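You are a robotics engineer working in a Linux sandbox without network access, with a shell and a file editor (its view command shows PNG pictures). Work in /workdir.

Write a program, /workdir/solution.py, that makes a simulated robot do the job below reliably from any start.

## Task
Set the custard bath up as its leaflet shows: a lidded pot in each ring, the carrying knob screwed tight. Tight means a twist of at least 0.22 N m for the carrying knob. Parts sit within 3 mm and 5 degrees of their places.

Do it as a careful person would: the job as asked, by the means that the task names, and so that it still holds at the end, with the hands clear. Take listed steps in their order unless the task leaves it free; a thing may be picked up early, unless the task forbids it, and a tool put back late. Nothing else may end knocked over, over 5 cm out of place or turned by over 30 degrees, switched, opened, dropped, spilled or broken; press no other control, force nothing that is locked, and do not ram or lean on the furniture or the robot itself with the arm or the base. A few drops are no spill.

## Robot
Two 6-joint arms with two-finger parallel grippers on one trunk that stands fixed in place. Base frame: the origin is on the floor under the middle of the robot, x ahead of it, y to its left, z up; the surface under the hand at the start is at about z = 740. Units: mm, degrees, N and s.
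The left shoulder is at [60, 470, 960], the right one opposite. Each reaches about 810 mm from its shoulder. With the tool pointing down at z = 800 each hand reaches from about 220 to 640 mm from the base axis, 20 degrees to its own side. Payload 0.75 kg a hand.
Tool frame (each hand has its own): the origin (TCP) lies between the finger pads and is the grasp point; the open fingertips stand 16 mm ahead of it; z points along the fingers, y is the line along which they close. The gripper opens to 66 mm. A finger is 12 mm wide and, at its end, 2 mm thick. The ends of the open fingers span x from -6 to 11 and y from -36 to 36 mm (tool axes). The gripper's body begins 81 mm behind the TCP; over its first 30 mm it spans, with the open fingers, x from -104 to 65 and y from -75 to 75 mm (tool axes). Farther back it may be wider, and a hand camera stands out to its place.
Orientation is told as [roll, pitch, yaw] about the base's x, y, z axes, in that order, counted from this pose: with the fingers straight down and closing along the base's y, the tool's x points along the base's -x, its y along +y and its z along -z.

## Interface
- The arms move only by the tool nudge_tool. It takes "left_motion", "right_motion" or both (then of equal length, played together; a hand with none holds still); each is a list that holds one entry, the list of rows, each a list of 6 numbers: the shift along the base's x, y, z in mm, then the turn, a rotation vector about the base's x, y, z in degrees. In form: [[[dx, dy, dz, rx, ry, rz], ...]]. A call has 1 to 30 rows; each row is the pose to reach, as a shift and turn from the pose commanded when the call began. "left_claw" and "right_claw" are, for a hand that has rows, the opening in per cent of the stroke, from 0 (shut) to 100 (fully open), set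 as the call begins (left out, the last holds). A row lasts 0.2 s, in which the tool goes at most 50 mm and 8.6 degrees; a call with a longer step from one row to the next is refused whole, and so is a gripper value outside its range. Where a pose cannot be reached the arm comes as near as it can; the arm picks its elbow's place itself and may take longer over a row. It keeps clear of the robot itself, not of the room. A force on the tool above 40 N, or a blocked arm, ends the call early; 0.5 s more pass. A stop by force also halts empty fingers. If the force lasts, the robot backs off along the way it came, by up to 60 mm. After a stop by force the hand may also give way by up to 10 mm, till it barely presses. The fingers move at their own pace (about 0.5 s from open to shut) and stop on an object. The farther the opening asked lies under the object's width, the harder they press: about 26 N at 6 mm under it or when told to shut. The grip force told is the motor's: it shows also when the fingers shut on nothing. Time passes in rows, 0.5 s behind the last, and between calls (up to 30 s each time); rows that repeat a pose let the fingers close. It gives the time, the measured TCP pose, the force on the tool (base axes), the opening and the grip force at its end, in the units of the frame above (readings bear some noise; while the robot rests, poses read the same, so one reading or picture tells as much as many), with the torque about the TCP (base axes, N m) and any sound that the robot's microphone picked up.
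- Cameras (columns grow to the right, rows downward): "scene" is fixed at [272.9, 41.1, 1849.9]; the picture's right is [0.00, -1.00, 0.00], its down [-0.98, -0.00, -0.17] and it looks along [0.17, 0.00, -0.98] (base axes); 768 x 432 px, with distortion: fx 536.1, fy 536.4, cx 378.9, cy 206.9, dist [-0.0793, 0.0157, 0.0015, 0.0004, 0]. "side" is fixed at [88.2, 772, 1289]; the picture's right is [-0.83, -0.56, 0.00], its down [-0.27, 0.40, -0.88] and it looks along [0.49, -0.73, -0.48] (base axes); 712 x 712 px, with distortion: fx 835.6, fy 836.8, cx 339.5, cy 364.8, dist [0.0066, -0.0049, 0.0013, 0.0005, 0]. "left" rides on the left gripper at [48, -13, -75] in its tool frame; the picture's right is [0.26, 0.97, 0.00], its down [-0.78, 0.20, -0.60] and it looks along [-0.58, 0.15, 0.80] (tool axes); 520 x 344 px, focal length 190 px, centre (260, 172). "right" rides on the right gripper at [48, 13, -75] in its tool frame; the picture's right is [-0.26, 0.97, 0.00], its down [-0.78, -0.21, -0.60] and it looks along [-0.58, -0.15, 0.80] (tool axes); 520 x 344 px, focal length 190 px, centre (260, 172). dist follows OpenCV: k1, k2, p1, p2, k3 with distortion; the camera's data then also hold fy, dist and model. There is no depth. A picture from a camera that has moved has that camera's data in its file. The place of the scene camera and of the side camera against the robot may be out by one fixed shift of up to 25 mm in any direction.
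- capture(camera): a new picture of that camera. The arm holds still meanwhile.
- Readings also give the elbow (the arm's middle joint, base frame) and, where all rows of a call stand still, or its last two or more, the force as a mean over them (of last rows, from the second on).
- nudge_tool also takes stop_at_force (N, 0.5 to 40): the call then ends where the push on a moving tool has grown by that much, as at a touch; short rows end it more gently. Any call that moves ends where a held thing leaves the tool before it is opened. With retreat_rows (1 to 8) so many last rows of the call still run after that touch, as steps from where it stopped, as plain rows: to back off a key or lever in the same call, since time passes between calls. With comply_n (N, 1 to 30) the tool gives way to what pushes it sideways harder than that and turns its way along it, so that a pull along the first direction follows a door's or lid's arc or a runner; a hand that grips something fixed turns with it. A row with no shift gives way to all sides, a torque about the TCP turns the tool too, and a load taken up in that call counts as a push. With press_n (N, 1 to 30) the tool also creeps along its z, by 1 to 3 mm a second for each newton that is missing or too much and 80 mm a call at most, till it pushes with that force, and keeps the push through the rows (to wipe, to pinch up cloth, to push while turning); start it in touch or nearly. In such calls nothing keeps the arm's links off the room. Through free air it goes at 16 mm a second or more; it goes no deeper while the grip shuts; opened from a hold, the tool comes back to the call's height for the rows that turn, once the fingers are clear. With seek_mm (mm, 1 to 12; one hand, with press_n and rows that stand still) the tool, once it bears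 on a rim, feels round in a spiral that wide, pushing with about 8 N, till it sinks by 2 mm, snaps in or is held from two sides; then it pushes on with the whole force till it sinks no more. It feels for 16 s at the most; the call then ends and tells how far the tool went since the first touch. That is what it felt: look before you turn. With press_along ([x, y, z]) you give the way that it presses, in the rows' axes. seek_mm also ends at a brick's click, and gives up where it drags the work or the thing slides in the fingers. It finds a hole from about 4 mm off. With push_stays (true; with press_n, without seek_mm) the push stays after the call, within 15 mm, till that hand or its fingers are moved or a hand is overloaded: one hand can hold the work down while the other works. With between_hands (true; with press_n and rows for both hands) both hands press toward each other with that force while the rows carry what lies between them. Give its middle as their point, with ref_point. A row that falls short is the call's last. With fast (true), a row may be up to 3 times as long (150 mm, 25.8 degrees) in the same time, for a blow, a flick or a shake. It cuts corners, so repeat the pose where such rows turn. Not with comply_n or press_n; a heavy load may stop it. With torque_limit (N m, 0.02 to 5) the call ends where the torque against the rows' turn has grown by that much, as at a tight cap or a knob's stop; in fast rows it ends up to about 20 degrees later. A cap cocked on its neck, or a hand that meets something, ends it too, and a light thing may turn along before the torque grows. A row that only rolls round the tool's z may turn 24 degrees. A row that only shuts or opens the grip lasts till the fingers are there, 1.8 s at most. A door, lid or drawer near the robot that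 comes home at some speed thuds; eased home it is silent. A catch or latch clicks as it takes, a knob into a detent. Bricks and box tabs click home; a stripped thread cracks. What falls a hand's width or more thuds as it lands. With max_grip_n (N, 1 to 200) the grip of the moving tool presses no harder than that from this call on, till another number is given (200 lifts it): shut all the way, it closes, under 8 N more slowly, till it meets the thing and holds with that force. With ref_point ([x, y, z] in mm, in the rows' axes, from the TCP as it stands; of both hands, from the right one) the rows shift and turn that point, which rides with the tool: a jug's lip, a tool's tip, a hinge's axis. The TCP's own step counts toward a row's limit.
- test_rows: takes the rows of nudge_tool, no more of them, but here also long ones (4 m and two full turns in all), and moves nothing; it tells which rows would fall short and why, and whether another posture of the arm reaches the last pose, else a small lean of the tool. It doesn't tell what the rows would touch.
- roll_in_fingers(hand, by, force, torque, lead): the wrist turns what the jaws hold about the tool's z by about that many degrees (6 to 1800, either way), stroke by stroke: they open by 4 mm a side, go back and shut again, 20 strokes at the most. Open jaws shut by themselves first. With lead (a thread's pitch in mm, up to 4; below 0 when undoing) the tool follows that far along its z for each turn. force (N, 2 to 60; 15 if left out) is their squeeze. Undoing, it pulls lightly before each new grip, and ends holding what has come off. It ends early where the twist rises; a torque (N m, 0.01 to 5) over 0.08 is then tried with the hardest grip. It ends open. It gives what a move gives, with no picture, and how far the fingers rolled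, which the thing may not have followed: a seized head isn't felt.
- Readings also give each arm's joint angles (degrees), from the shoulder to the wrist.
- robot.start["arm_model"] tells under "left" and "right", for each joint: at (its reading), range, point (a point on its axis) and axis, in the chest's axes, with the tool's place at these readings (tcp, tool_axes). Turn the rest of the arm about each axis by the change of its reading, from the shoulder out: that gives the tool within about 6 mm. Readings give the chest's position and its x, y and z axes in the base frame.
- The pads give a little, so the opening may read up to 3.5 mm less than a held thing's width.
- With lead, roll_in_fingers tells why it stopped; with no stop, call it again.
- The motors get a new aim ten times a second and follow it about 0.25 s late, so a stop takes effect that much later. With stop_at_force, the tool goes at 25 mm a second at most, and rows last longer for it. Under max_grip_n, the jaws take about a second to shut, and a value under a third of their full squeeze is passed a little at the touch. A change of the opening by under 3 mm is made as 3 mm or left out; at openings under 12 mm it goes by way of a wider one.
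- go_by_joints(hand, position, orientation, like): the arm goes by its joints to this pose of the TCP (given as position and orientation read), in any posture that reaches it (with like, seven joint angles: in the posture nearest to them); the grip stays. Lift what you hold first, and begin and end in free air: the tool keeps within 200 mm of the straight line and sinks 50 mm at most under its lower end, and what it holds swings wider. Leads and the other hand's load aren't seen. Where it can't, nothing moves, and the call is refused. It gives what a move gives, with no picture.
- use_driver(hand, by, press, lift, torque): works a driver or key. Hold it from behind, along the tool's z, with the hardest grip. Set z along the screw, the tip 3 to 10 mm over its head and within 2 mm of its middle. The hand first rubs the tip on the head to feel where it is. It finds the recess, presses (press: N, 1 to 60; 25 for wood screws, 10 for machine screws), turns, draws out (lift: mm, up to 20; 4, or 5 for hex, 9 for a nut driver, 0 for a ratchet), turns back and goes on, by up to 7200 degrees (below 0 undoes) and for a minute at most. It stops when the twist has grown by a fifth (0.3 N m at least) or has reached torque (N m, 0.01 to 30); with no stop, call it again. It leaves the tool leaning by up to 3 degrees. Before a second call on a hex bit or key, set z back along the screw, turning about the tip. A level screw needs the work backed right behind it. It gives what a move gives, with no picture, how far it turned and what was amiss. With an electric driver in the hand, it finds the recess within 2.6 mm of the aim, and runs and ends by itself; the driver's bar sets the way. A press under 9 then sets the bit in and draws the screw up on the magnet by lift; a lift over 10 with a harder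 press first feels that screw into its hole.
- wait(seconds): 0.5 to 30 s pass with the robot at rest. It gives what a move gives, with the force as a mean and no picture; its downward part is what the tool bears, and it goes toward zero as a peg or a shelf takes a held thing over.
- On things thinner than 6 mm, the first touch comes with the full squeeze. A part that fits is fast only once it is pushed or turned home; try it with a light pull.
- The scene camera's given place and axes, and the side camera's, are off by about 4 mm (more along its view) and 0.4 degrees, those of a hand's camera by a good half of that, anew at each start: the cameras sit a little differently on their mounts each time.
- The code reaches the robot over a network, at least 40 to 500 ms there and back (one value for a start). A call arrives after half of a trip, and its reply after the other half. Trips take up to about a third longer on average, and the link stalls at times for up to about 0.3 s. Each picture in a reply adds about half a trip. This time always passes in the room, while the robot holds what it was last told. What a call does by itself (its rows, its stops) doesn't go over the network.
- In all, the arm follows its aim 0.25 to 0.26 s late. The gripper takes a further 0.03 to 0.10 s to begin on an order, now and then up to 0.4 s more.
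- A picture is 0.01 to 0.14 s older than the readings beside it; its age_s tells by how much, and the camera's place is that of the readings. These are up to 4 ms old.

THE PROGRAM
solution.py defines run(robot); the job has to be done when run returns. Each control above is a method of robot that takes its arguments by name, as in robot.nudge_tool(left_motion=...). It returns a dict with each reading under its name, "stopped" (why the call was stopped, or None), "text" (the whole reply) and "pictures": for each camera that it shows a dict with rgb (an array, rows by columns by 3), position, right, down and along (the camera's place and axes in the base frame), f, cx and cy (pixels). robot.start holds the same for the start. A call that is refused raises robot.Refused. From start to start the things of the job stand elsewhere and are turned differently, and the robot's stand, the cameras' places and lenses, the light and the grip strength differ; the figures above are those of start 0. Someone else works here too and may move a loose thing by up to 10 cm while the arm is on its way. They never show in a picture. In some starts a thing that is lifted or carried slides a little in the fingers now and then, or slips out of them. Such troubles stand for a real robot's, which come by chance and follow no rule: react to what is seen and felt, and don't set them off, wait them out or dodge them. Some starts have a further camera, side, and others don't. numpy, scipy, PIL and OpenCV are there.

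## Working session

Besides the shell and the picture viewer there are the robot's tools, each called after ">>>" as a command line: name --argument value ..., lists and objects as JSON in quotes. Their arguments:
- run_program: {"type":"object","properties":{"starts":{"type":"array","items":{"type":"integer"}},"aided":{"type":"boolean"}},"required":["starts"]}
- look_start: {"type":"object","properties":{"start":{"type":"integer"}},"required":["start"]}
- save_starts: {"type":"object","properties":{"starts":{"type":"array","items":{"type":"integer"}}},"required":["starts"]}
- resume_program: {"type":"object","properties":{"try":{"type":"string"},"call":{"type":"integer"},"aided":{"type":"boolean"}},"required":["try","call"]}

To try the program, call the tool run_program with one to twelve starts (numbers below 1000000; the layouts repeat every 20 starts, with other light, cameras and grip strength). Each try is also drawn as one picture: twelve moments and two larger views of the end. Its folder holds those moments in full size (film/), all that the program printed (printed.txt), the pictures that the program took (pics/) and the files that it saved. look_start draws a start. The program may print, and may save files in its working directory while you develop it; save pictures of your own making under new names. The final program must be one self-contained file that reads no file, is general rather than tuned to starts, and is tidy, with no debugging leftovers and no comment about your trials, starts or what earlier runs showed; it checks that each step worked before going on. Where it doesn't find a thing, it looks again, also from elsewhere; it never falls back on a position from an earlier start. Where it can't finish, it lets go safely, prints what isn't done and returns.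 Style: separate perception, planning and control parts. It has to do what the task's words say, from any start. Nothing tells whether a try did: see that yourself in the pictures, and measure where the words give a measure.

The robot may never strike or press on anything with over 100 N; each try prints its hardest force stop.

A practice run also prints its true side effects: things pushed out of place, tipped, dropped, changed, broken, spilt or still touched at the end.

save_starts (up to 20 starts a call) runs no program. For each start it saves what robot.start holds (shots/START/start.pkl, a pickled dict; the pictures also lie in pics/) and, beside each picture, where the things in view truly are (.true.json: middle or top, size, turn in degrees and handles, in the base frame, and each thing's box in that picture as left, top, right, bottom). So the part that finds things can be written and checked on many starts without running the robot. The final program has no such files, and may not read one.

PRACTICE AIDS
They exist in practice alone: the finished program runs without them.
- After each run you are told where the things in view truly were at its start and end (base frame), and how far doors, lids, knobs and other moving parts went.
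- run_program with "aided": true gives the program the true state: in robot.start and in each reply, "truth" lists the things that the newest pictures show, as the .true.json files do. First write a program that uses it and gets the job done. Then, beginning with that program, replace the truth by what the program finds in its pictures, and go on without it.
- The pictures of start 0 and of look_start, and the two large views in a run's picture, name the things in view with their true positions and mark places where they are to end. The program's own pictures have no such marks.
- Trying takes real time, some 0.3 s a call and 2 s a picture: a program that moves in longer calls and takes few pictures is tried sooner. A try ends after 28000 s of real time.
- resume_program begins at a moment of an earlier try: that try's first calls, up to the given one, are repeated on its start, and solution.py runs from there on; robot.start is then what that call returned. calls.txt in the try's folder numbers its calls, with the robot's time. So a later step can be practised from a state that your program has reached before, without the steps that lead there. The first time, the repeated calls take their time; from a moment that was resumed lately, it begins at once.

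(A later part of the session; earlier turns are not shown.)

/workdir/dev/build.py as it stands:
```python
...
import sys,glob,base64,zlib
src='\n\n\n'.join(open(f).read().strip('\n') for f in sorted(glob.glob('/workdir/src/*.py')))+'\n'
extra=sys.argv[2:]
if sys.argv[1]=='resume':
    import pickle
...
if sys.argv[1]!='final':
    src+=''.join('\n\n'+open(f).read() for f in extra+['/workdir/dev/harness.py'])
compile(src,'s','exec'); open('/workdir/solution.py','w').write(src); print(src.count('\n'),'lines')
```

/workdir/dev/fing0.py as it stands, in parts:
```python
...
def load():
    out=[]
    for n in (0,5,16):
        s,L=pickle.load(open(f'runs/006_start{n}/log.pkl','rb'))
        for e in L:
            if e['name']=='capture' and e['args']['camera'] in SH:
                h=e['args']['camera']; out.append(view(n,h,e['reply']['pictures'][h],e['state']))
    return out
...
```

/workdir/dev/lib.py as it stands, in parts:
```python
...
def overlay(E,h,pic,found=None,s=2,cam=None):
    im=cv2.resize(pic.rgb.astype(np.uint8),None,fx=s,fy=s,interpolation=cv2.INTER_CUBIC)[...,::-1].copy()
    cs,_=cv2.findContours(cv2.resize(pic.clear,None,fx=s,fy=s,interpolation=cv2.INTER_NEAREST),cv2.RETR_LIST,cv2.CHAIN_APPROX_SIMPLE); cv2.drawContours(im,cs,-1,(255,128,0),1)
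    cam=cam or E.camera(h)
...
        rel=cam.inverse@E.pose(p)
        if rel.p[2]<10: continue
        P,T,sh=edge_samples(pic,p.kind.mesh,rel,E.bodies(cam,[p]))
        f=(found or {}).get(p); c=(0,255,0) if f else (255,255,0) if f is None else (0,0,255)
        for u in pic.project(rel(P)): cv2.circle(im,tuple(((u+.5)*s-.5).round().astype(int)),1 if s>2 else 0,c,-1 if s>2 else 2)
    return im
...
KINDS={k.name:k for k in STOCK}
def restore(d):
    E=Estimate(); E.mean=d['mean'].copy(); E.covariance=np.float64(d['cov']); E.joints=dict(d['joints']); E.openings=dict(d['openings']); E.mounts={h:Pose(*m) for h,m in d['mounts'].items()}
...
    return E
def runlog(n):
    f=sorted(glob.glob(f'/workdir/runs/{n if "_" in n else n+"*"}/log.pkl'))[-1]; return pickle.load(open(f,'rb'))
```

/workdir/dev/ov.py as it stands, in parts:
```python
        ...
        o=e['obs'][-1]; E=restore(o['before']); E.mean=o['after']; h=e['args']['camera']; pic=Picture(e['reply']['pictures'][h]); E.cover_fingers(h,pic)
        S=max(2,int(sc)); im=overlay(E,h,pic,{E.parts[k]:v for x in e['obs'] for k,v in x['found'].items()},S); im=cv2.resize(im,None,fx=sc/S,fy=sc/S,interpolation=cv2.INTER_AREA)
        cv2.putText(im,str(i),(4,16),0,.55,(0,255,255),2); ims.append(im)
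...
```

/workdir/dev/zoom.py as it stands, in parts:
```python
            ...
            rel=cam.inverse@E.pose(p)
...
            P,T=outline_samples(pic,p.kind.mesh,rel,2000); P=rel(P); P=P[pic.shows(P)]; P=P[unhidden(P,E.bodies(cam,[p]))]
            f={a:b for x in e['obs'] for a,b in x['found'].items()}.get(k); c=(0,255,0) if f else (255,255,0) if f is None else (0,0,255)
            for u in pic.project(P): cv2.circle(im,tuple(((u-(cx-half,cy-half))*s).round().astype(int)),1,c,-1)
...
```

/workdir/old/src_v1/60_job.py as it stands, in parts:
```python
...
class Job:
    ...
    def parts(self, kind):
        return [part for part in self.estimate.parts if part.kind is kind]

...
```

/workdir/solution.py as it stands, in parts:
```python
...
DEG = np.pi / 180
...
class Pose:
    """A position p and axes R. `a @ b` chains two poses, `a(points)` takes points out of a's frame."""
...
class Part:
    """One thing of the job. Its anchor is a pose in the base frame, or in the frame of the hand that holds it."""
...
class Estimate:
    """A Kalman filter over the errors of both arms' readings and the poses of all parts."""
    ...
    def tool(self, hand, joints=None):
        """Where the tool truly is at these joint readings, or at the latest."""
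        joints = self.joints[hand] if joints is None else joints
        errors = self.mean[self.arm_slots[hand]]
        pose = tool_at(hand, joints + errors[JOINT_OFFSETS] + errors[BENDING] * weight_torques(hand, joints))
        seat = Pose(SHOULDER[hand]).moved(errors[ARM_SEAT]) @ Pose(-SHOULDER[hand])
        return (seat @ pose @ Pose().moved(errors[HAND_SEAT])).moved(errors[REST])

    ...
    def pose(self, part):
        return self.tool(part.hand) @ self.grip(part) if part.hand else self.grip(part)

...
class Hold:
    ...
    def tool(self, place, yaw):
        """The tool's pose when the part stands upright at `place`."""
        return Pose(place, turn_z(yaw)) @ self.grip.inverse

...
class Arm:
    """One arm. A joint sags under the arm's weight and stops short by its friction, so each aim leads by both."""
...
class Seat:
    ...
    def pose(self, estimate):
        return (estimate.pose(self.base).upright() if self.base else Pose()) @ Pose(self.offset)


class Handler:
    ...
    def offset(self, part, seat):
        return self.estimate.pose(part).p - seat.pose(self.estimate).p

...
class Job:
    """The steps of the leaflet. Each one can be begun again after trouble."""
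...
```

```bash
cd /workdir && cat src/55_handling.py src/60_job.py
```

```text
@dataclass
class Seat:
    """Where a part belongs: at an offset from another part, or from the base frame's origin if there is none.

    It has to go down by `depth` from its first touch, and may come to rest `play` higher or lower.
    """
    base: Part
    offset: np.ndarray
    depth: float
    play: float = 2.5

    def pose(self, estimate):
        return (estimate.pose(self.base).upright() if self.base else Pose()) @ Pose(self.offset)


class Handler:
    """Takes, carries and sets down parts under the eyes' guidance."""

    def __init__(self, rig, eyes):
        self.eyes, self.estimate = eyes, rig.estimate
        self.arms = {hand: Arm(rig, hand) for hand in HANDS}

    # -- empty hands

    def rise(self, arm, height):
        height = min(height, headroom(arm.hand, tool_at(arm.hand, arm.joints)))
        if height > 3:
            arm.line(arm.tool.shifted(UP * height), 8 if height < 40 else 16)

    def _swing_over(self, arm, joints):
        self.rise(arm, CLEAR_Z - arm.tool.p[2])
        for posture in travel_postures(arm.hand, arm.joints, joints, Obstacles.of(self.estimate)):
            if abs(posture - arm.joints).max() > 1.5 * DEG and arm.swing(posture):
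                raise Trouble(f'the {arm.hand} arm was stopped on its way')

    def park(self, but=None):
        for hand, arm in self.arms.items():
            if arm is not but and abs(arm.joints - rest_joints(hand)).max() > 10 * DEG:
                self._swing_over(arm, rest_joints(hand))

    def travel(self, arm, joints):
        self.park(but=arm)
        self._swing_over(arm, joints)

    def hover_over(self, arm, goal, height):
        """Takes an empty hand to a place above a tool pose."""
        lifted = goal.shifted(UP * min(height, headroom(arm.hand, goal) - 20))
        self.travel(arm, raised(arm.hand, self.estimate.joints_to_reach(arm.hand, lifted), goal.p[2] + height))

    def expect(self, arm, *groups):
        """Looks from a hand and insists on seeing each group of parts."""
        for group, seen in zip(groups, self.eyes.look(arm.hand, *groups)):
            if not seen:
                raise Trouble(f'the {group[0].kind.name} is not where it should be')

    def reach(self, arm, goal, name):
        """Goes the last way to a tool pose, which nothing should be in."""
        arm.line(goal, 7)
        if 1.3 < norm(arm.tool(PAD) - goal(PAD)) < 5:
            arm.line(goal)
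        if norm(arm.tool(PAD) - goal(PAD)) > 3:
            raise Trouble(f'something stops the fingers at the {name}')

    def approach(self, part, hold, yaw, opening, stand_off=0.):
        """Brings the open fingers into a hold on a standing part, or that far short of it."""
        kind, estimate, arm = part.kind, self.estimate, self.arms[hold.hand]
        group = estimate.bath if kind is PAN else [part]
        estimate.loosen(group, doubt(3, 0, 0, 2))
        first_yaw, top = estimate.pose(part).yaw, kind.columns[0][4] - kind.grip_height + 8

        def goal():
            pose = estimate.pose(part)
            place = pose(UP * kind.grip_height) - UP * kind.grip_height - stand_off * heading(yaw)
            return hold.tool(place, yaw + (kind is HOLDER) * wrap(pose.yaw - first_yaw))

        self.hover_over(arm, goal(), top + 60)
        self.eyes.look(arm.hand, group)
        arm.line(goal().shifted(UP * min(top + 35, headroom(arm.hand, goal()))), opening=opening)
        self.expect(arm, group)
        arm.line(goal().shifted(UP * (top + 6)))
        self.expect(arm, group)
        self.reach(arm, goal(), kind.name)
        return arm

    def pinch(self, arm, kind):
        arm.set_fingers(0)
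        if abs(arm.opening - kind.grip_width) > 3.5:
            arm.set_fingers(approach_opening(kind))
            raise Trouble(f'the fingers missed the {kind.name}')

    # -- hands that hold a part

    def grasp(self, arm, part):
        self.pinch(arm, part.kind)
        pose, across = self.estimate.pose(part), arm.tool.R[:, 1]
        centred = pose.shifted(across * (across @ (arm.tool.p - pose(UP * part.kind.grip_height))))
        self.estimate.put(part, centred, doubt(1, 1, 1.5, 4 if part.kind is KNOB else 1.5), hand=arm.hand)

    def holds(self, arm, part):
        """Whether the part is still between the fingers. If not, it counts as lost."""
        if arm.opening < part.kind.grip_width - 8:
            self.estimate.put(part, self.estimate.pose(part).upright(), doubt(0, 0, 0, 0))
            part.lost = True
        return not part.lost

    def _check_hold(self, arm, part, *others):
        if not self.holds(arm, part):
            raise Trouble(f'the {part.kind.name} slipped out of the fingers')
        self.expect(arm, [part], *others)
        return Hold(arm.hand, part.kind, self.estimate.grip(part))

    def take(self, part, hold, yaw):
        arm = self.approach(part, hold, yaw, approach_opening(part.kind))
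        self.grasp(arm, part)
        self.rise(arm, 22)
        self.estimate.note_load(arm.hand, 2)
        return arm

    def carry(self, arm, part, seat):
        """Carries a held part to just above its seat. Gives the yaw in which it is to go in."""
        estimate, obstacles, rise = self.estimate, Obstacles.of(self.estimate, [part]), seat.depth + 18
        for _ in range(3):
            hold, pose = self._check_hold(arm, part), seat.pose(estimate)
            yaw = cheapest([hold.best_yaw(pose, obstacles, rise, release_opening(part.kind))],
                           f'the {part.kind.name} cannot be set down as it is held')
            path = carry_path(hold, estimate.pose(part), Pose(pose.p + UP * rise, turn_z(yaw)), obstacles)
            if not arm.through(path):
                return yaw
        raise Trouble(f'the {arm.hand} arm was stopped as it carried the {part.kind.name}')

    def tool_over(self, arm, part, seat, yaw, height):
        """The tool pose in which a held part is at a height over its seat."""
        pose = seat.pose(self.estimate)
        if part.kind is HOLDER and seat.base:
            yaw += wrap(pose.yaw - yaw, HOLDER.period)
        return Hold(arm.hand, part.kind, self.estimate.grip(part)).tool(pose.p + UP * height, yaw)

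    def offset(self, part, seat):
        return self.estimate.pose(part).p - seat.pose(self.estimate).p

    def _line_up(self, arm, part, seat, yaw):
        """Looks and corrects until the held part hangs straight, just above its seat."""
        bath = [self.estimate.bath] if seat.base else []
        self._check_hold(arm, part)
        for _ in range(3):
            arm.line(self.tool_over(arm, part, seat, yaw, seat.depth + 5), 6)
            self._check_hold(arm, part, *bath)
            if norm(self.offset(part, seat)[:2]) < 1.6 and self.estimate.pose(part).tilt < 2 * DEG:
                return

    def _sink(self, arm, part, seat, yaw):
        """Lets a held part down in short stretches, so that it never presses hard. Gives whether it got home."""
        height = seat.depth + 2
        while height > -3 and self.holds(arm, part):
            height = max(height - (9 if height > seat.depth - 30 else 17), -3)
            height = height if height > 1 else -3
            arm.line(self.tool_over(arm, part, seat, yaw, height), 5, free=False)
            if self.offset(part, seat)[2] > max(height + 4.5, seat.play):
                return False
        return True

    def lower(self, arm, part, seat, yaw):
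        """Lets a held part down into its seat; where it catches, lifts it and tries again."""
        for _ in range(4):
            self._line_up(arm, part, seat, yaw)
            home = self._sink(arm, part, seat, yaw)
            self.estimate.loosen(self.estimate.bath, doubt(.7, 0, 0, .7))
            self.estimate.note_load(arm.hand)
            if not self.holds(arm, part):
                return
            self.eyes.look(arm.hand, [part])
            if home and self.offset(part, seat)[2] < seat.play + 1.5:
                return
            self.rise(arm, seat.depth + 14 - self.offset(part, seat)[2])
        raise Trouble(f'the {part.kind.name} does not go down into its place')

    def release(self, arm, part):
        arm.slacken()
        pose = self.estimate.pose(part).upright()
        arm.set_fingers(release_opening(part.kind))
        self.estimate.put(part, pose, doubt(1.2, 1.5, 1.5, 3), self.estimate.riding(arm.hand, pose.p))
        self.estimate.note_load(arm.hand, 2)

    def set_down(self, arm, part, seat):
        """Carries a held part to its seat and leaves it there."""
        self.lower(arm, part, seat, self.carry(arm, part, seat))
        self.release(arm, part)
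        self.estimate.shift([part], -UP * max(self.offset(part, seat)[2] - seat.play, 0))
        for _ in range(2):
            self.rise(arm, 30)
            if all(self.eyes.look(arm.hand, [part])):
                return
            self.estimate.loosen([part], doubt(2, 4, 6, 0))
        part.lost = True
        raise Trouble(f'the {part.kind.name} is not where it was set down')

    # -- the pan

    def slide_pan(self, arm, spot):
        """Slides the pan, which the fingers are on, to a spot."""
        estimate, pan = self.estimate, self.estimate.first(PAN)
        first, strain = arm.tool, np.zeros(6)
        for _ in range(14):
            way = (spot - estimate.pose(pan).p) * (1, 1, 0)
            if norm(way) < 10:
                return
            before, stride = arm.tool(PAD), unit(way) * min(norm(way), 50)
            strain = arm.haul(first.shifted((before - first(PAD)) * (1, 1, 0) + stride), strain)
            estimate.shift(estimate.bath, (arm.tool(PAD) - before) * (1, 1, 0))
            estimate.loosen(estimate.bath, doubt(3, 0, 0, 4), Pose(arm.tool(PAD)))
            estimate.note_load(arm.hand, 2)
            self.expect(arm, estimate.bath)
        raise Trouble('the pan does not slide')
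# ======================================================================================================
# The job
# ======================================================================================================

POST_SEATS = {TRIVET: 5., SLEEVE: 32., HOLDER: 47.}     # heights above the pan's foot
KNOB_STARTED, KNOB_HOME = 120., 113.
POT_SEAT, LID_SEAT = -32.4, 52.                         # heights above the holder's foot and the pot's
FIRM_TWIST, LEAST_TWIST = .38, .3                       # N m as read, which includes the wrist's own friction
STROKE_END = 150 * DEG
ATTEMPTS = 5


class Job:
    """The steps of the leaflet. Each one can be begun again after trouble."""

    def __init__(self, robot):
        self.estimate = Estimate()
        self.eyes = Eyes(robot, self.estimate)
        self.handler = Handler(Rig(robot, self.estimate), self.eyes)
        self.pan, self.knob = self.estimate.first(PAN), self.estimate.first(KNOB)
        self.homes, self.pots = {}, []

    def steps(self):
        yield 'get the arms ready', self.prepare
        yield 'draw the pan within reach', self.draw_pan_near
        for kind, height in POST_SEATS.items():
            yield f'put the {kind.name} on the post', partial(self.fit, kind, Seat(self.pan, UP * height, POST_TOP - height))
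        yield 'start the knob on its thread', self.start_knob
        yield 'screw the knob tight', self.tighten_knob
        for ring in range(4):
            yield f'set pot {ring + 1} in its ring', partial(self.fit_pot, ring)
        for ring in range(4):
            yield f'put the lid on pot {ring + 1}', partial(self.fit_lid, ring)
        yield 'slide the pan back to where it stood', self.push_pan_back
        yield 'take the hands clear', self.handler.park

    def attempt(self, step):
        for left in reversed(range(ATTEMPTS)):
            try:
                return step()
            except Trouble as trouble:
                if not left:
                    raise
                print(f'{trouble}; trying again')
                self.free_hands()

    def free_hands(self):
        """Puts a held part back where it stood, or else down where it is."""
        for part in self.estimate.parts:
            arm = self.handler.arms.get(part.hand)
            if arm and self.handler.holds(arm, part):
                with suppress(Trouble):
                    self.handler.set_down(arm, part, table_seat(self.homes[part]))
                if part.hand:
                    arm.line(arm.tool.at_height(TABLE_Z + part.kind.grip_height), 5, free=False, stop_at_force=10)
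                    self.handler.release(arm, part)

    # -- finding the parts

    def prepare(self):
        for hand, arm in self.handler.arms.items():
            arm.start_at(rest_joints(hand))
            if not self.eyes.calibrate(hand):
                arm.roll(60 * DEG, WIDEST_ROLL)
                self.eyes.calibrate(hand)

    def loose(self, kind=None):
        return [part for part in self.estimate.known if not part.fitted and kind in (None, part.kind)]

    def survey(self, kind):
        """Checks that the loose parts are where they were and finds those that aren't. Gives the ones of a kind."""
        eyes, estimate = self.eyes, self.estimate

        def displaced():
            return [part for part in self.loose() if (part is self.pan or not eyes.in_pan(estimate.pose(part).p))
                    and not eyes.overview_shows(part)]

        self.handler.park()
        eyes.view_scene()
        for part in displaced():
            part.lost = True
        eyes.search_overview()
        for hand, posture in [(hand, posture) for hand in HANDS for posture in search_postures(hand)]:
            if self.loose(kind) and not self.pan.lost:
                break
            self.handler.travel(self.handler.arms[hand], posture)
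            eyes.search_below(hand)
        if self.pan.lost or not self.loose(kind):
            raise Trouble(f'the {"pan" if self.pan.lost else kind.name} is nowhere to be seen')
        self.homes.update({part: estimate.pose(part).p for part in self.loose()
                           if not eyes.in_pan(estimate.pose(part).p)})
        return self.loose(kind)

    # -- the pan

    def draw_pan_near(self):
        self.survey(PAN)
        pose, obstacles = self.estimate.pose(self.pan), Obstacles.of(self.estimate, self.estimate.bath)
        self.homes.setdefault(self.pan, pose.p)
        spot = work_spot(pose, obstacles)
        if norm(spot - pose.p) < 25:
            return
        hold, yaw = choose_rim_grip(pose.p, spot, Obstacles.of(self.estimate, [self.pan]))
        arm = self.handler.approach(self.pan, hold, yaw, approach_opening(PAN))
        self.handler.pinch(arm, PAN)
        try:
            self.handler.slide_pan(arm, spot)
        finally:
            arm.slacken()
            arm.set_fingers(release_opening(PAN))
        self.leave_pan(arm)

    def push_pan_back(self):
        self.survey(PAN)
        place, home = self.estimate.pose(self.pan).p, self.homes[self.pan]
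        if norm(home - place) < 30:
            return
        spot = home - 10 * unit(home - place)
        hold, yaw = choose_push(place, spot, Obstacles.of(self.estimate, [self.pan]))
        arm = self.handler.approach(self.pan, hold, yaw, FULL_OPENING, stand_off=12)
        arm.line(arm.tool.shifted(12 * heading(yaw)), 3, free=False)
        try:
            self.handler.slide_pan(arm, spot)
        finally:
            arm.line(arm.tool.shifted(-15 * heading(yaw)), free=False)
        self.leave_pan(arm)

    def leave_pan(self, arm):
        self.estimate.note_load(arm.hand, 3)
        self.estimate.loosen(self.estimate.bath, doubt(2, 0, 0, 2))
        self.handler.rise(arm, 80)
        self.handler.expect(arm, self.estimate.bath)

    # -- parts that are set in place

    def take(self, part, seat, holds):
        choices = grip_choices(holds, self.estimate.pose(part), seat.pose(self.estimate), seat.depth + 18,
                               Obstacles.of(self.estimate, [part]))
        return self.handler.take(part, *cheapest(choices, f'no hand can bring the {part.kind.name} to its place'))

    def fit(self, kind, seat):
        """Sets the nearest loose part of a kind into a seat, and checks how it sits."""
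        part = min(self.survey(kind), key=lambda part: norm(self.handler.offset(part, seat)))
        self.handler.set_down(self.take(part, seat, holds_for(kind)), part, seat)
        offset, pose = self.handler.offset(part, seat), self.estimate.pose(part)
        on_post = seat.base is self.pan
        if abs(offset[2]) > seat.play or norm(offset[:2]) > (4 if on_post else 2.3) or pose.tilt > (8 if on_post else 4) * DEG:
            raise Trouble(f'the {kind.name} does not sit right')
        pose = Pose(seat.pose(self.estimate).p + offset * (not on_post) * (1, 1, 0), turn_z(pose.yaw))
        self.estimate.put(part, pose, doubt(.4, .6, .4, 1), self.estimate.following(self.pan, pose.p))
        part.fitted = True
        return part

    def fit_pot(self, ring):
        holder = self.estimate.first(HOLDER)
        free = [centre for centre in RING_CENTRES
                if all(norm((self.estimate.pose(holder)(centre) - self.estimate.pose(pot).p)[:2]) > 20 for pot in self.pots)]
        centre = max(free, key=lambda centre: norm(self.estimate.pose(holder)(centre) - SHOULDER['right']))
        self.pots.append(self.fit(POT, Seat(holder, centre + UP * POT_SEAT, 3 - POT_SEAT)))

    def fit_lid(self, ring):
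        self.fit(LID, Seat(self.pots[ring], UP * LID_SEAT, 6))

    # -- the knob

    def start_knob(self):
        handler, estimate, knob = self.handler, self.estimate, self.knob
        seat = Seat(self.pan, UP * KNOB_STARTED, POST_TOP - KNOB_STARTED, 1.8)
        self.survey(KNOB)
        obstacles = Obstacles.of(estimate, [knob])
        if not grip_choices(rolling_holds(KNOB), estimate.pose(knob), seat.pose(estimate), 22, obstacles):
            hold = cheapest([(hold.best_yaw(seat.pose(estimate), obstacles, 22, 50)[0], hold) for hold, _ in rolling_holds(KNOB)], 'no hand can turn the knob')
            rest = table_seat(resting_spots(hold, obstacles, self.eyes.overview.roughness)[0])
            handler.set_down(self.take(knob, rest, holds_for(KNOB)), knob, rest)
        arm = self.take(knob, seat, rolling_holds(KNOB))
        handler.lower(arm, knob, seat, handler.carry(arm, knob, seat))
        arm.roll(-STROKE_END - arm.joints[5], 16 * DEG)
        cocked = arm.roll(2 * STROKE_END, 12 * DEG, torque_limit=.2)
        before = arm.tool
        arm.line(before.shifted(UP * 5), free=False)
        loose = arm.tool.p[2] > before.p[2] + 3
        arm.line(before, free=False)
        if cocked or loose or not handler.holds(arm, knob):
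            arm.roll(-STROKE_END - arm.joints[5], 16 * DEG)
            handler.rise(arm, 20)
            raise Trouble('the thread did not take the knob')
        handler.release(arm, knob)
        knob.fitted = True

    def tighten_knob(self):
        handler, estimate, knob = self.handler, self.estimate, self.knob
        arm = min(handler.arms.values(), key=lambda arm: norm(arm.tool.p - estimate.pose(knob).p))
        hold = Hold.leaning(arm.hand, KNOB, 0, False, ROLL_PAD)
        seat = Seat(self.pan, UP * KNOB_HOME, 0)
        for _ in range(14):
            arm.roll(-STROKE_END - arm.joints[5], WIDEST_ROLL)
            estimate.loosen(estimate.bath, doubt(.7, 0, 0, 1))
            handler.expect(arm, estimate.bath)
            place = seat.pose(estimate).p + UP * np.clip(handler.offset(knob, seat)[2], 0, KNOB_STARTED - KNOB_HOME)
            handler.reach(arm, hold.tool(place, (arm.tool @ hold.grip).yaw), 'knob')
            handler.grasp(arm, knob)
            twist = self.snug(arm) if arm.roll(2 * STROKE_END, 8 * DEG, torque_limit=.2) else 0
            handler.release(arm, knob)
            if twist > LEAST_TWIST:
                estimate.loosen(estimate.bath, doubt(.7, 0, 0, 6))
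                handler.expect(arm, estimate.bath)
                if handler.offset(knob, seat)[2] > seat.play:
                    raise Trouble('the knob binds before it is home')
                return
        raise Trouble('the knob does not come tight')

    def snug(self, arm):
        """Turns the seated knob on by degrees, bearing down so that the pan stays put. Gives the twist reached."""
        arm.line(arm.tool.shifted(UP * -6), free=False)
        twists = [0]
        while max(twists) < FIRM_TWIST and len(twists) < 22:
            arm.roll(DEG, .4 * DEG)
            twists.append(arm.twist)
        return max(twists)


def table_seat(place):
    """A seat on the table or on a board, whichever the part meets there."""
    return Seat(None, np.r_[place[:2], TABLE_Z], BOARD_Z - TABLE_Z, BOARD_Z - TABLE_Z + 3)


def run(robot):
    job = Job(robot)
    steps = list(job.steps())
    try:
        while steps:
            job.attempt(steps[0][1])
            steps.pop(0)
    except (Trouble, robot.Refused) as trouble:
        print(f'Giving up: {trouble}. Not done: {"; ".join(name for name, _ in steps)}.')
        with suppress(Trouble, robot.Refused):
            job.free_hands()
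            job.handler.park()
```

```bash
cd /workdir && for f in dev/build.py dev/harness.py dev/lib.py dev/edit.py dev/calls.py dev/ov.py dev/zoom.py; do echo "### $f"; cat $f; done
```

```text
### dev/build.py
"""build.py final | dev [extra.py ...] | resume RUN [extra.py ...]"""
import sys,glob,base64,zlib
src='\n\n\n'.join(open(f).read().strip('\n') for f in sorted(glob.glob('/workdir/src/*.py')))+'\n'
extra=sys.argv[2:]
if sys.argv[1]=='resume':
    import pickle
    run,_,call=extra.pop(0).partition(':'); d=glob.glob(f'/workdir/runs/{run}*')[0]
    S=pickle.load(open(d+'/state.pkl','rb'))
    if call:
        o=pickle.load(open(d+'/log.pkl','rb'))[1][int(call)-1]['obs'][-1]; S=dict(est=dict(o['before'],mean=o['after']),arms=o['arms'])
    src+='\nimport base64,zlib,pickle\n_STATE=pickle.loads(zlib.decompress(base64.b64decode(%r)))\n'%base64.b64encode(zlib.compress(pickle.dumps(S)))
if sys.argv[1]!='final':
    src+=''.join('\n\n'+open(f).read() for f in extra+['/workdir/dev/harness.py'])
compile(src,'s','exec'); open('/workdir/solution.py','w').write(src); print(src.count('\n'),'lines')
### dev/harness.py
import pickle as _pickle, traceback as _tb, time as _time
_LOG=[]; _print=print; _JOB=[]
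np.set_printoptions(precision=1,suppress=True,linewidth=200)
def print(*a): _print(len(_LOG),*a)
def _dump(E): return dict(mean=E.mean.copy(),cov=E.covariance.copy(),joints=dict(E.joints),openings=dict(E.openings),mounts={h:(m.p,m.R) for h,m in E.mounts.items()},parts=[(p.kind.name,p.slots,p.anchor.p,p.anchor.R,p.hand,p.fitted) for p in E.parts])
def _state(): J=_JOB[0]; return dict(est=_dump(J.estimate),arms={h:(a.aim.p,a.aim.R,a.sag.copy(),a.friction.copy()) for h,a in J.arms.items()})
def _load(J,S):
    E=J.estimate; d=S['est']; E.mean=d['mean']; E.covariance=d['cov']; E.mounts={h:Pose(*m) for h,m in d['mounts'].items()}
    for n,sl,p,R,h,f in d['parts']:
        q=Part({k.name:k for k in STOCK}[n],sl); q.anchor=Pose(p,R); q.hand=h; q.fitted=f; E.parts.append(q)
    for h,(p,R,s,f) in S['arms'].items(): a=J.arms[h]; a.aim=Pose(p,R); a.sag=s; a.friction=f
_init=Job.__init__
def _i(self,robot): _init(self,robot); _JOB.append(self)
Job.__init__=_i
class _Rec:
    def __init__(s,r): s._r=r; s.start=r.start; s.Refused=r.Refused
    def __getattr__(s,name):
        def f(**k):
            r=getattr(s._r,name)(**k)
            _LOG.append(dict(name=name,args=k,reply=r))
            x=[l for l in r['text'].split('\n') if l and not l.startswith(('left_','right_','chest','clock','taken','stops so')) and 'joints allow' not in l]
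            if x or r['stopped']: print('   !',str(x or r['stopped'])[:300])
            return r
        return f
_follow=Arm.follow
def _f(self,path,**k):
    q0=self.joints; n=len(_LOG); sag=self.sag.copy(); fr=self.friction.copy()
    try: return _follow(self,path,**k)
    finally:
        if len(_LOG)>n: _LOG[-1]['move']=dict(hand=self.hand,start=q0,path=np.array(path),end=self.joints,sag=sag,friction=fr,free=k.get('free',True),held=[p.kind.name for p in self.estimate.parts if p.hand==self.hand])
Arm.follow=_f
_observe=Estimate.observe
def _o(self,hand,pic,*a,**k):
    b=_dump(self); f=_observe(self,hand,pic,*a,**k)
    _LOG[-1].setdefault('obs',[]).append(dict(before=b,after=self.mean.copy(),arms=_state()['arms'],found={self.parts.index(p):bool(v) for p,v in f.items()})); return f
Estimate.observe=_o
_run=run
def run(robot):
    t=_time.time()
    try: _run(_Rec(robot))
    except Exception: print(_tb.format_exc()[-500:])
    finally:
        print('calls',len(_LOG),'pics',sum(e['name']=='capture' for e in _LOG),'real s',round(_time.time()-t),'cpu',round(_time.process_time()))
        _pickle.dump((robot.start,_LOG),open('log.pkl','wb')); _pickle.dump(_state(),open('state.pkl','wb'))
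### dev/lib.py
"""loads src/*.py as one module plus dev helpers"""
import glob,sys,types,pickle
def source(upto='99'): return '\n\n\n'.join(open(f).read().strip('\n') for f in sorted(glob.glob('/workdir/src/*.py')) if f.split('/')[-1][:2]<=upto)+'\n'
for _f in sorted(glob.glob('/workdir/src/*.py')): exec(compile(open(_f).read(),_f,'exec'),globals())
np.set_printoptions(precision=2,suppress=True,linewidth=200)
def read_pose(h,r): return Pose(r[h+'_position'],Rotation.from_euler('xyz',r[h+'_orientation'],degrees=True).as_matrix()@FINGERS_DOWN)
def overlay(E,h,pic,found=None,s=2,cam=None):
    im=cv2.resize(pic.rgb.astype(np.uint8),None,fx=s,fy=s,interpolation=cv2.INTER_CUBIC)[...,::-1].copy()
    cs,_=cv2.findContours(cv2.resize(pic.clear,None,fx=s,fy=s,interpolation=cv2.INTER_NEAREST),cv2.RETR_LIST,cv2.CHAIN_APPROX_SIMPLE); cv2.drawContours(im,cs,-1,(255,128,0),1)
    cam=cam or E.camera(h)
    for p in E.parts:
        rel=cam.inverse@E.pose(p)
        if rel.p[2]<10: continue
        P,T,sh=edge_samples(pic,p.kind.mesh,rel,E.bodies(cam,[p]))
        f=(found or {}).get(p); c=(0,255,0) if f else (255,255,0) if f is None else (0,0,255)
        for u in pic.project(rel(P)): cv2.circle(im,tuple(((u+.5)*s-.5).round().astype(int)),1 if s>2 else 0,c,-1 if s>2 else 2)
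    return im
NAMES={'water bath pan':PAN,'perforated steel trivet':TRIVET,'spacer sleeve':SLEEVE,'four-ring pot holder':HOLDER,'carrying knob':KNOB,'custard pot':POT,'pot lid':LID}
KINDS={k.name:k for k in STOCK}
def restore(d):
    E=Estimate(); E.mean=d['mean'].copy(); E.covariance=np.float64(d['cov']); E.joints=dict(d['joints']); E.openings=dict(d['openings']); E.mounts={h:Pose(*m) for h,m in d['mounts'].items()}
    for n,sl,p,R,h,f in d['parts']:
        q=Part(KINDS[n],sl); q.anchor=Pose(p,R); q.hand=h; q.fitted=f; E.parts.append(q)
    return E
def runlog(n):
    f=sorted(glob.glob(f'/workdir/runs/{n}*/log.pkl'))[-1]; return pickle.load(open(f,'rb'))
### dev/edit.py
import os; os.chdir('/workdir/src')
def sub(f,a,b):
    s=open(f).read(); assert s.count(a)==1,(f,a,s.count(a)); open(f,'w').write(s.replace(a,b))
def between(f,a,b,new):
    s=open(f).read(); assert s.count(a)==1,(f,a,s.count(a)); i=s.index(a); j=s.index(b,i+1) if b else len(s); open(f,'w').write(s[:i]+new+s[j:])
### dev/calls.py
"""calls.py run a-b : list calls"""
from lib import *
s,L=runlog(sys.argv[1]); a=[int(x) for x in sys.argv[2].split('-')]
np.set_printoptions(precision=1)
for i in range(a[0],min(a[-1],len(L))+1):
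    e=L[i-1]; r=e['reply']
    if e['name']=='capture': print(i,'capture',e['args']['camera'],[o['found'] for o in e.get('obs',[])]); continue
    h='left' if 'left_motion' in e['args'] or e['args'].get('hand')=='left' else 'right'
    m=e.get('move'); q=joints_for(h,read_pose(h,r))
    print(i,e['name'][:5],h[0],len(e['args'].get(h+'_motion',[[]])[0]),'t',round(r['clock'],1),np.array(r[h+'_position']),'q',q/DEG,'err',((m['end']-m['path'][-1])/DEG).round(2).tolist() if m else '','F',np.array(r[h+'_wrist_force']),'w',r[h+'_gripper_width'],r['stopped'] or '')
### dev/ov.py
"""ov.py run cols scale calls... (a-b ranges): overlays -> dev/a.png"""
from lib import *
s,L=runlog(sys.argv[1]); cols=int(sys.argv[2]); sc=float(sys.argv[3]); ims=[]
for a in sys.argv[4:]:
    a=[int(x) for x in a.split('-')]
    for i in range(a[0],min(a[-1],len(L))+1):
        e=L[i-1]
        if 'obs' not in e: continue
        o=e['obs'][-1]; E=restore(o['before']); E.mean=o['after']; h=e['args']['camera']; pic=Picture(e['reply']['pictures'][h]); E.cover_fingers(h,pic)
        S=max(2,int(sc)); im=overlay(E,h,pic,{E.parts[k]:v for k,v in o['found'].items()},S); im=cv2.resize(im,None,fx=sc/S,fy=sc/S,interpolation=cv2.INTER_AREA)
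        cv2.putText(im,str(i),(4,16),0,.55,(0,255,255),2); ims.append(im)
ims+=[0*ims[0]]*(-len(ims)%cols); cv2.imwrite('/workdir/dev/a.png',np.vstack([np.hstack(ims[i:i+cols]) for i in range(0,len(ims),cols)]))
### dev/zoom.py
"""zoom.py cols size  run:call:cx:cy:half ... -> a.png with overlay"""
from lib import *
cols=int(sys.argv[1]); size=int(sys.argv[2]); ims=[]; cache={}
for a in sys.argv[3:]:
    run,calls,*box=a.split(':'); cx,cy,half=map(int,box)
    if run not in cache: cache[run]=runlog(run)[1]
    for i in calls.split(','):
        e=cache[run][int(i)-1]; o=e['obs'][-1]; E=restore(o['before']); E.mean=o['after']; h=e['args']['camera']; pic=Picture(e['reply']['pictures'][h]); E.cover_fingers(h,pic)
        s=size/(2*half); im=cv2.warpAffine(pic.rgb.astype(np.uint8)[...,::-1],np.array([[s,0,-s*(cx-half)],[0,s,-s*(cy-half)]]),(size,size),flags=cv2.INTER_CUBIC)
        cam=E.camera(h)
        for k,p in enumerate(E.parts):
            rel=cam.inverse@E.pose(p)
            if rel.p[2]<10: continue
            P,T=outline_samples(pic,p.kind.mesh,rel,2000); P=rel(P); P=P[pic.shows(P)]; P=P[unhidden(P,E.bodies(cam,[p]))]
            f=o['found'].get(k); c=(0,255,0) if f else (255,255,0) if f is None else (0,0,255)
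            for u in pic.project(P): cv2.circle(im,tuple(((u-(cx-half,cy-half))*s).round().astype(int)),1,c,-1)
        cv2.putText(im,i,(4,16),0,.55,(0,255,255),2); ims.append(im)
ims+=[0*ims[0]]*(-len(ims)%cols); cv2.imwrite('/workdir/dev/a.png',np.vstack([np.hstack(ims[i:i+cols]) for i in range(0,len(ims),cols)]))
```

```bash
cd /workdir && cat > dev/harness.py <<'EOF'
import pickle as _pickle, traceback as _tb, time as _time
_LOG=[]; _print=print; _JOB=[]; _TRACE=[]
np.set_printoptions(precision=1,suppress=True,linewidth=200)
def print(*a): _print(len(_LOG),*a); _t(*a)
def _t(*a): _TRACE.append(' '.join(map(str,(len(_LOG),)+a)))
def _dump(E): return dict(mean=E.mean.copy(),cov=np.float32(E.covariance) if _dump.small else E.covariance.copy(),joints=dict(E.joints),openings=dict(E.openings),mounts={h:(m.p,m.R) for h,m in E.mounts.items()},parts=[(p.anchor.p,p.anchor.R,p.hand,p.fitted,p.lost) for p in E.parts+[E.scene_camera]])
_dump.small=False
def _state():
    J=_JOB[0]; P=J.estimate.parts
    return dict(est=_dump(J.estimate),arms={h:(a.aim.p,a.aim.R,a.sag.copy(),a.friction.copy()) for h,a in J.handler.arms.items()},homes={P.index(k):v for k,v in J.homes.items()},pots=[P.index(p) for p in J.pots])
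def _load(J,S):
    E=J.estimate; d=S['est']; E.mean=d['mean']; E.covariance=np.float64(d['cov']); E.mounts={h:Pose(*m) for h,m in d['mounts'].items()}
    for q,(p,R,h,f,l) in zip(E.parts+[E.scene_camera],d['parts']): q.anchor=Pose(p,R); q.hand=h; q.fitted=f; q.lost=l
    for h,(p,R,s,f) in S['arms'].items(): a=J.handler.arms[h]; a.aim=Pose(p,R); a.sag=s; a.friction=f
    J.homes={E.parts[k]:v for k,v in S['homes'].items()}; J.pots=[E.parts[k] for k in S['pots']]
_init=Job.__init__
def _i(self,robot):
    _init(self,robot); _JOB.append(self)
    if '_STATE' in globals(): _load(self,_STATE)
Job.__init__=_i
_steps=Job.steps; _MARKS=[]
def _s(self):
    for n,(name,f) in enumerate(_steps(self)):
        if n<globals().get('_STATE',{}).get('step',0) or n>globals().get('_LAST',99): continue
        def g(n=n,name=name,f=f):
            _MARKS.append(dict(_state(),step=n,call=len(_LOG))); _t('STEP',n,name,'t',_LOG[-1]['reply']['clock'] if _LOG else 0); return f()
        yield name,g
Job.steps=_s
class _Rec:
    def __init__(s,r): s._r=r; s.start=r.start; s.Refused=r.Refused
    def __getattr__(s,name):
        def f(**k):
            r=getattr(s._r,name)(**k)
            _LOG.append(dict(name=name,args=k,reply=r))
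            x=[l for l in r['text'].split('\n') if l and not l.startswith(('left_','right_','chest','clock','taken','stops so')) and 'joints allow' not in l]
            if x or r['stopped']: print('   !',str(x or r['stopped'])[:160])
            return r
        return f
_follow=Arm.follow
def _f(self,path,**k):
    q0=self.joints; n=len(_LOG); sag=self.sag.copy(); fr=self.friction.copy()
    try: return _follow(self,path,**k)
    finally:
        if len(_LOG)>n: _LOG[-1]['move']=dict(hand=self.hand,start=q0,path=np.array(path),end=self.joints,sag=sag,friction=fr,free=k.get('free',True),held=[p.kind.name for p in self.estimate.parts if p.hand==self.hand])
Arm.follow=_f
_observe=Estimate.observe
def _o(self,hand,pic,parts):
    b=_dump(self); f=_observe(self,hand,pic,parts)
    _LOG[-1].setdefault('obs',[]).append(dict(before=b,after=self.mean.copy(),found={self.parts.index(p):bool(v) for p,v in f.items()})); return f
Estimate.observe=_o
def _wrap(cls,name,after):
    old=getattr(cls,name)
    def new(self,*a,**k):
        r=old(self,*a,**k); after(self,r,*a,**k); return r
    setattr(cls,name,new)
def _off(H,part,seat): return f'{part.kind.name} off {H.offset(part,seat)} tilt {H.estimate.pose(part).tilt/DEG:.1f}'
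_wrap(Estimate,'seek',lambda s,r,hand,pic,parts,*a: _t('  seek',parts[0].kind.name,r))
_wrap(Eyes,'_place',lambda s,r,part,pose,f: _t('  placed',part.kind.name,s.estimate.parts.index(part),pose.p,round(pose.yaw/DEG)))
_wrap(Handler,'approach',lambda s,r,part,hold,yaw,*a,**k: _t('  at',part.kind.name,hold.hand,'lean',round(np.arccos(-r.tool.R[2,2])/DEG),'az',round(yaw/DEG),'q',r.joints/DEG,s.estimate.pose(part).p))
_wrap(Handler,'pinch',lambda s,r,arm,kind: _t('  pinch',kind.name,arm.opening))
_wrap(Handler,'_line_up',lambda s,r,arm,part,seat,yaw: _t('  lined',_off(s,part,seat)))
_wrap(Handler,'_sink',lambda s,r,arm,part,seat,yaw: (_t if r else print)('  sunk',r,_off(s,part,seat)))
_wrap(Handler,'set_down',lambda s,r,arm,part,seat: _t('  set',_off(s,part,seat)))
_wrap(Job,'snug',lambda s,r,arm: print('  twist',round(r,3)))
_run=run
def run(robot):
    t=_time.time()
    try: _run(_Rec(robot))
    except Exception: print(_tb.format_exc()[-700:])
    finally:
        print('pics',sum(e['name']=='capture' for e in _LOG),'clock',round(_LOG[-1]['reply']['clock']),'real s',round(_time.time()-t),'cpu',round(_time.process_time()))
        _MARKS.append(dict(_state(),step=99,call=len(_LOG)))
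        _pickle.dump((robot.start,_LOG),open('log.pkl','wb')); _pickle.dump(_MARKS,open('marks.pkl','wb')); open('trace.txt','w').write('\n'.join(_TRACE)+'\n')
EOF
cat > dev/build.py <<'EOF'
"""build.py final | dev [last=N] [extra.py ...] | resume RUN:STEP [last=N] [extra.py ...]"""
import sys,glob,base64,zlib
src='\n\n\n'.join(open(f).read().strip('\n') for f in sorted(glob.glob('/workdir/src/*.py')))+'\n'
extra=sys.argv[2:]
if sys.argv[1]=='resume':
    import pickle
    run,_,step=extra.pop(0).partition(':'); d=glob.glob(f'/workdir/runs/{run}')[0]
    S=next(m for m in pickle.load(open(d+'/marks.pkl','rb')) if m['step']==int(step))
    total=sum(l[:1].isdigit() or l.lstrip()[:1].isdigit() for l in open(d+'/calls.txt')); last=pickle.load(open(d+'/marks.pkl','rb'))[-1]['call']
    print('resume at call',S['call'],'of',last,'; calls.txt lines',total)
    src+='\nimport base64,zlib,pickle\n_STATE=pickle.loads(zlib.decompress(base64.b64decode(%r)))\n'%base64.b64encode(zlib.compress(pickle.dumps(S)))
if extra and extra[0].startswith('last='): src+='\n_LAST=%s\n'%extra.pop(0)[5:]
if sys.argv[1]!='final':
    src+=''.join('\n\n'+open(f).read() for f in extra+['/workdir/dev/harness.py'])
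compile(src,'s','exec'); open('/workdir/solution.py','w').write(src); print(src.count('\n'),'lines')
EOF
python - <<'EOF'
import re
def sub(f,a,b):
    s=open(f).read(); assert a in s,(f,a); open(f,'w').write(s.replace(a,b))
sub('/workdir/dev/lib.py',"""    for n,sl,p,R,h,f in d['parts']:
        q=Part(KINDS[n],sl); q.anchor=Pose(p,R); q.hand=h; q.fitted=f; E.parts.append(q)
""","""    for q,(p,R,h,f,l) in zip(E.parts+[E.scene_camera],d['parts']): q.anchor=Pose(p,R); q.hand=h; q.fitted=f; q.lost=l
""")
sub('/workdir/dev/lib.py',"    for p in E.parts:\n","    for p in E.known:\n")
sub('/workdir/dev/lib.py',"f'/workdir/runs/{n}*/log.pkl'","f'/workdir/runs/{n if \"_\" in n else n+\"*\"}/log.pkl'")
sub('/workdir/dev/zoom.py',"            if rel.p[2]<10: continue","            if rel.p[2]<10 or p.lost: continue")
sub('/workdir/dev/zoom.py',"f=o['found'].get(k)","f={a:b for x in e['obs'] for a,b in x['found'].items()}.get(k)")
sub('/workdir/dev/ov.py',"for k,v in o['found'].items()}","for x in e['obs'] for k,v in x['found'].items()}")
EOF
head -5 runs/014_start5/calls.txt; df -h /workdir | tail -1; du -sh runs/014_start5; python dev/build.py dev
```

```text
1 2.5 s go_by_joints
2 2.9 s capture
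3 5.3 s go_by_joints
4 5.6 s capture
5 6.2 s capture
/dev/vda        252G  2.0G   80G   3% /
71M	runs/014_start5
1933 lines
```

>>> run_program --starts '[5,0]' --aided true

```text
start 5: the program crashed; ended at 6 s after 4 calls; force stops 0; side effects: none; picture: runs/015_start5/film.png
truly, at the start (base frame, mm): water bath pan middle [493.0, -20.0, 802.0], turned -79.0 degrees; perforated steel trivet middle [592.0, 340.0, 764.0], turned -96.0 degrees; spacer sleeve middle [613.0, 192.0, 757.0], turned -96.0 degrees; four-ring pot holder middle [622.0, -392.0, 783.0], turned -89.0 degrees; custard pot middle [549.0, -238.0, 779.0], turned -89.0 degrees; pot lid middle [506.0, 204.0, 765.0], turned -96.0 degrees; custard pot middle [464.0, -239.0, 779.0], turned -89.0 degrees; pot lid middle [432.0, 217.0, 765.0], turned -96.0 degrees; custard pot middle [466.0, -324.0, 779.0], turned -89.0 degrees; pot lid middle [441.0, 301.0, 765.0], turned -96.0 degrees; custard pot middle [467.0, -409.0, 779.0], turned -89.0 degrees; pot lid middle [450.0, 386.0, 765.0], turned -96.0 degrees; carrying knob middle [649.0, -241.0, 764.0], turned -89.0 degrees; pot board middle [566.0, -337.0, 745.0], turned -89.0 degrees; checked napkin middle [475.0, -644.0, 758.0], its own corners [[512.0, -611.0, 741.0], [571.0, -702.0, 741.0], [487.0, -741.0, 741.0], [345.0, -535.0, 741.0]], 28% lying open; trivet board middle [545.0, 305.0, 745.0], turned -96.0 degrees
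truly, at the end (base frame, mm): water bath pan middle [493.0, -20.0, 802.0], turned -79.0 degrees; perforated steel trivet middle [592.0, 340.0, 764.0], turned -96.0 degrees; spacer sleeve middle [613.0, 192.0, 757.0], turned -96.0 degrees; four-ring pot holder middle [622.0, -392.0, 783.0], turned -89.0 degrees; custard pot middle [549.0, -238.0, 779.0], turned -89.0 degrees; pot lid middle [506.0, 204.0, 765.0], turned -96.0 degrees; custard pot middle [464.0, -239.0, 779.0], turned -89.0 degrees; pot lid middle [432.0, 217.0, 765.0], turned -96.0 degrees; custard pot middle [466.0, -324.0, 779.0], turned -89.0 degrees; pot lid middle [441.0, 301.0, 765.0], turned -96.0 degrees; custard pot middle [467.0, -409.0, 779.0], turned -89.0 degrees; pot lid middle [450.0, 386.0, 765.0], turned -96.0 degrees; carrying knob middle [649.0, -241.0, 764.0], turned -89.0 degrees; checked napkin middle [475.0, -644.0, 758.0], its own corners [[512.0, -611.0, 741.0], [571.0, -702.0, 741.0], [487.0, -741.0, 741.0], [345.0, -535.0, 741.0]], 28% lying open; trivet board middle [545.0, 305.0, 745.0], turned -96.0 degrees; pot board middle [566.0, -337.0, 745.0], turned -89.0 degrees
4 Traceback (most recent call last):
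  File "solution.py", line 1928, in run
    try: _run(_Rec(robot))
         ~~~~^^^^^^^^^^^^^
  File "solution.py", line 1852, in run
    job.attempt(steps[0][1])
    ~~~~~~~~~~~^^^^^^^^^^^^^
  File "solution.py", line 1660, in attempt
    return step()
  File "solution.py", line 1886, in g
    _MARKS.append(dict(_state(),step=n,call=len(_LOG))); _t('STEP',n,name,'t',_LOG[-1]['reply']['clock'] if _LOG else 0); return f()
                                                                              ~~~~~~~~~~~~~~~~~^^^^^^^^^
KeyError: 'clock'

Traceback (most recent call last):
  File "solution.py", line 1931, in run
    print('pics',sum(e['name']=='capture' for e in _LOG),'clock',round(_LOG[-1]['reply']['clock']),'real s',round(_time.time()-t),'cpu',round(_time.process_time()))
                                                                       ~~~~~~~~~~~~~~~~~^^^^^^^^^
KeyError: 'clock'

start 0: the program crashed; ended at 6 s after 4 calls; force stops 0; side effects: none; picture: runs/015_start0/film.png
truly, at the start (base frame, mm): water bath pan middle [546.0, -28.0, 802.0], turned -86.0 degrees; perforated steel trivet middle [584.0, 329.0, 764.0], turned -98.0 degrees; spacer sleeve middle [601.0, 181.0, 757.0], turned -98.0 degrees; four-ring pot holder middle [610.0, -385.0, 783.0], turned -90.0 degrees; custard pot middle [540.0, -230.0, 779.0], turned -90.0 degrees; pot lid middle [494.0, 195.0, 765.0], turned -98.0 degrees; custard pot middle [455.0, -230.0, 779.0], turned -90.0 degrees; pot lid middle [420.0, 210.0, 765.0], turned -98.0 degrees; custard pot middle [455.0, -315.0, 779.0], turned -90.0 degrees; pot lid middle [431.0, 294.0, 765.0], turned -98.0 degrees; custard pot middle [455.0, -400.0, 779.0], turned -90.0 degrees; pot lid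 middle [443.0, 378.0, 765.0], turned -98.0 degrees; carrying knob middle [640.0, -235.0, 764.0], turned -90.0 degrees; pot board middle [555.0, -330.0, 745.0], turned -90.0 degrees; trivet board middle [536.0, 295.0, 745.0], turned -98.0 degrees
truly, at the end (base frame, mm): water bath pan middle [546.0, -28.0, 802.0], turned -86.0 degrees; perforated steel trivet middle [584.0, 329.0, 764.0], turned -98.0 degrees; spacer sleeve middle [601.0, 181.0, 757.0], turned -98.0 degrees; four-ring pot holder middle [610.0, -385.0, 783.0], turned -90.0 degrees; custard pot middle [540.0, -230.0, 779.0], turned -90.0 degrees; pot lid middle [494.0, 195.0, 765.0], turned -98.0 degrees; custard pot middle [455.0, -230.0, 779.0], turned -90.0 degrees; pot lid middle [420.0, 210.0, 765.0], turned -98.0 degrees; custard pot middle [455.0, -315.0, 779.0], turned -90.0 degrees; pot lid middle [431.0, 294.0, 765.0], turned -98.0 degrees; custard pot middle [455.0, -400.0, 779.0], turned -90.0 degrees; pot lid middle [443.0, 378.0, 765.0], turned -98.0 degrees; carrying knob middle [640.0, -235.0, 764.0], turned -90.0 degrees; checked napkin middle [475.0, -644.0, 758.0], its own corners [[512.0, -611.0, 741.0], [571.0, -702.0, 741.0], [487.0, -741.0, 741.0], [345.0, -535.0, 741.0]], 28% lying open; pot board middle [555.0, -330.0, 745.0], turned -90.0 degrees; trivet board middle [536.0, 295.0, 745.0], turned -98.0 degrees
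4 Traceback (most recent call last):
  File "solution.py", line 1928, in run
    try: _run(_Rec(robot))
         ~~~~^^^^^^^^^^^^^
  File "solution.py", line 1852, in run
    job.attempt(steps[0][1])
    ~~~~~~~~~~~^^^^^^^^^^^^^
  File "solution.py", line 1660, in attempt
    return step()
  File "solution.py", line 1886, in g
    _MARKS.append(dict(_state(),step=n,call=len(_LOG))); _t('STEP',n,name,'t',_LOG[-1]['reply']['clock'] if _LOG else 0); return f()
                                                                              ~~~~~~~~~~~~~~~~~^^^^^^^^^
KeyError: 'clock'

Traceback (most recent call last):
  File "solution.py", line 1931, in run
    print('pics',sum(e['name']=='capture' for e in _LOG),'clock',round(_LOG[-1]['reply']['clock']),'real s',round(_time.time()-t),'cpu',round(_time.process_time()))
                                                                       ~~~~~~~~~~~~~~~~~^^^^^^^^^
KeyError: 'clock'
```

```bash
cd /workdir && python - <<'EOF'
s=open('dev/harness.py').read()
s=s.replace("_LOG[-1]['reply']['clock'] if _LOG else 0","_clock()").replace("round(_LOG[-1]['reply']['clock'])","_clock()")
s=s.replace("def _t(*a)","def _clock(): return round(next((e['reply']['clock'] for e in _LOG[::-1] if 'clock' in e['reply']),0))\ndef _t(*a)")
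open('dev/harness.py','w').write(s)
EOF
python dev/build.py dev
```

```text
1934 lines
```

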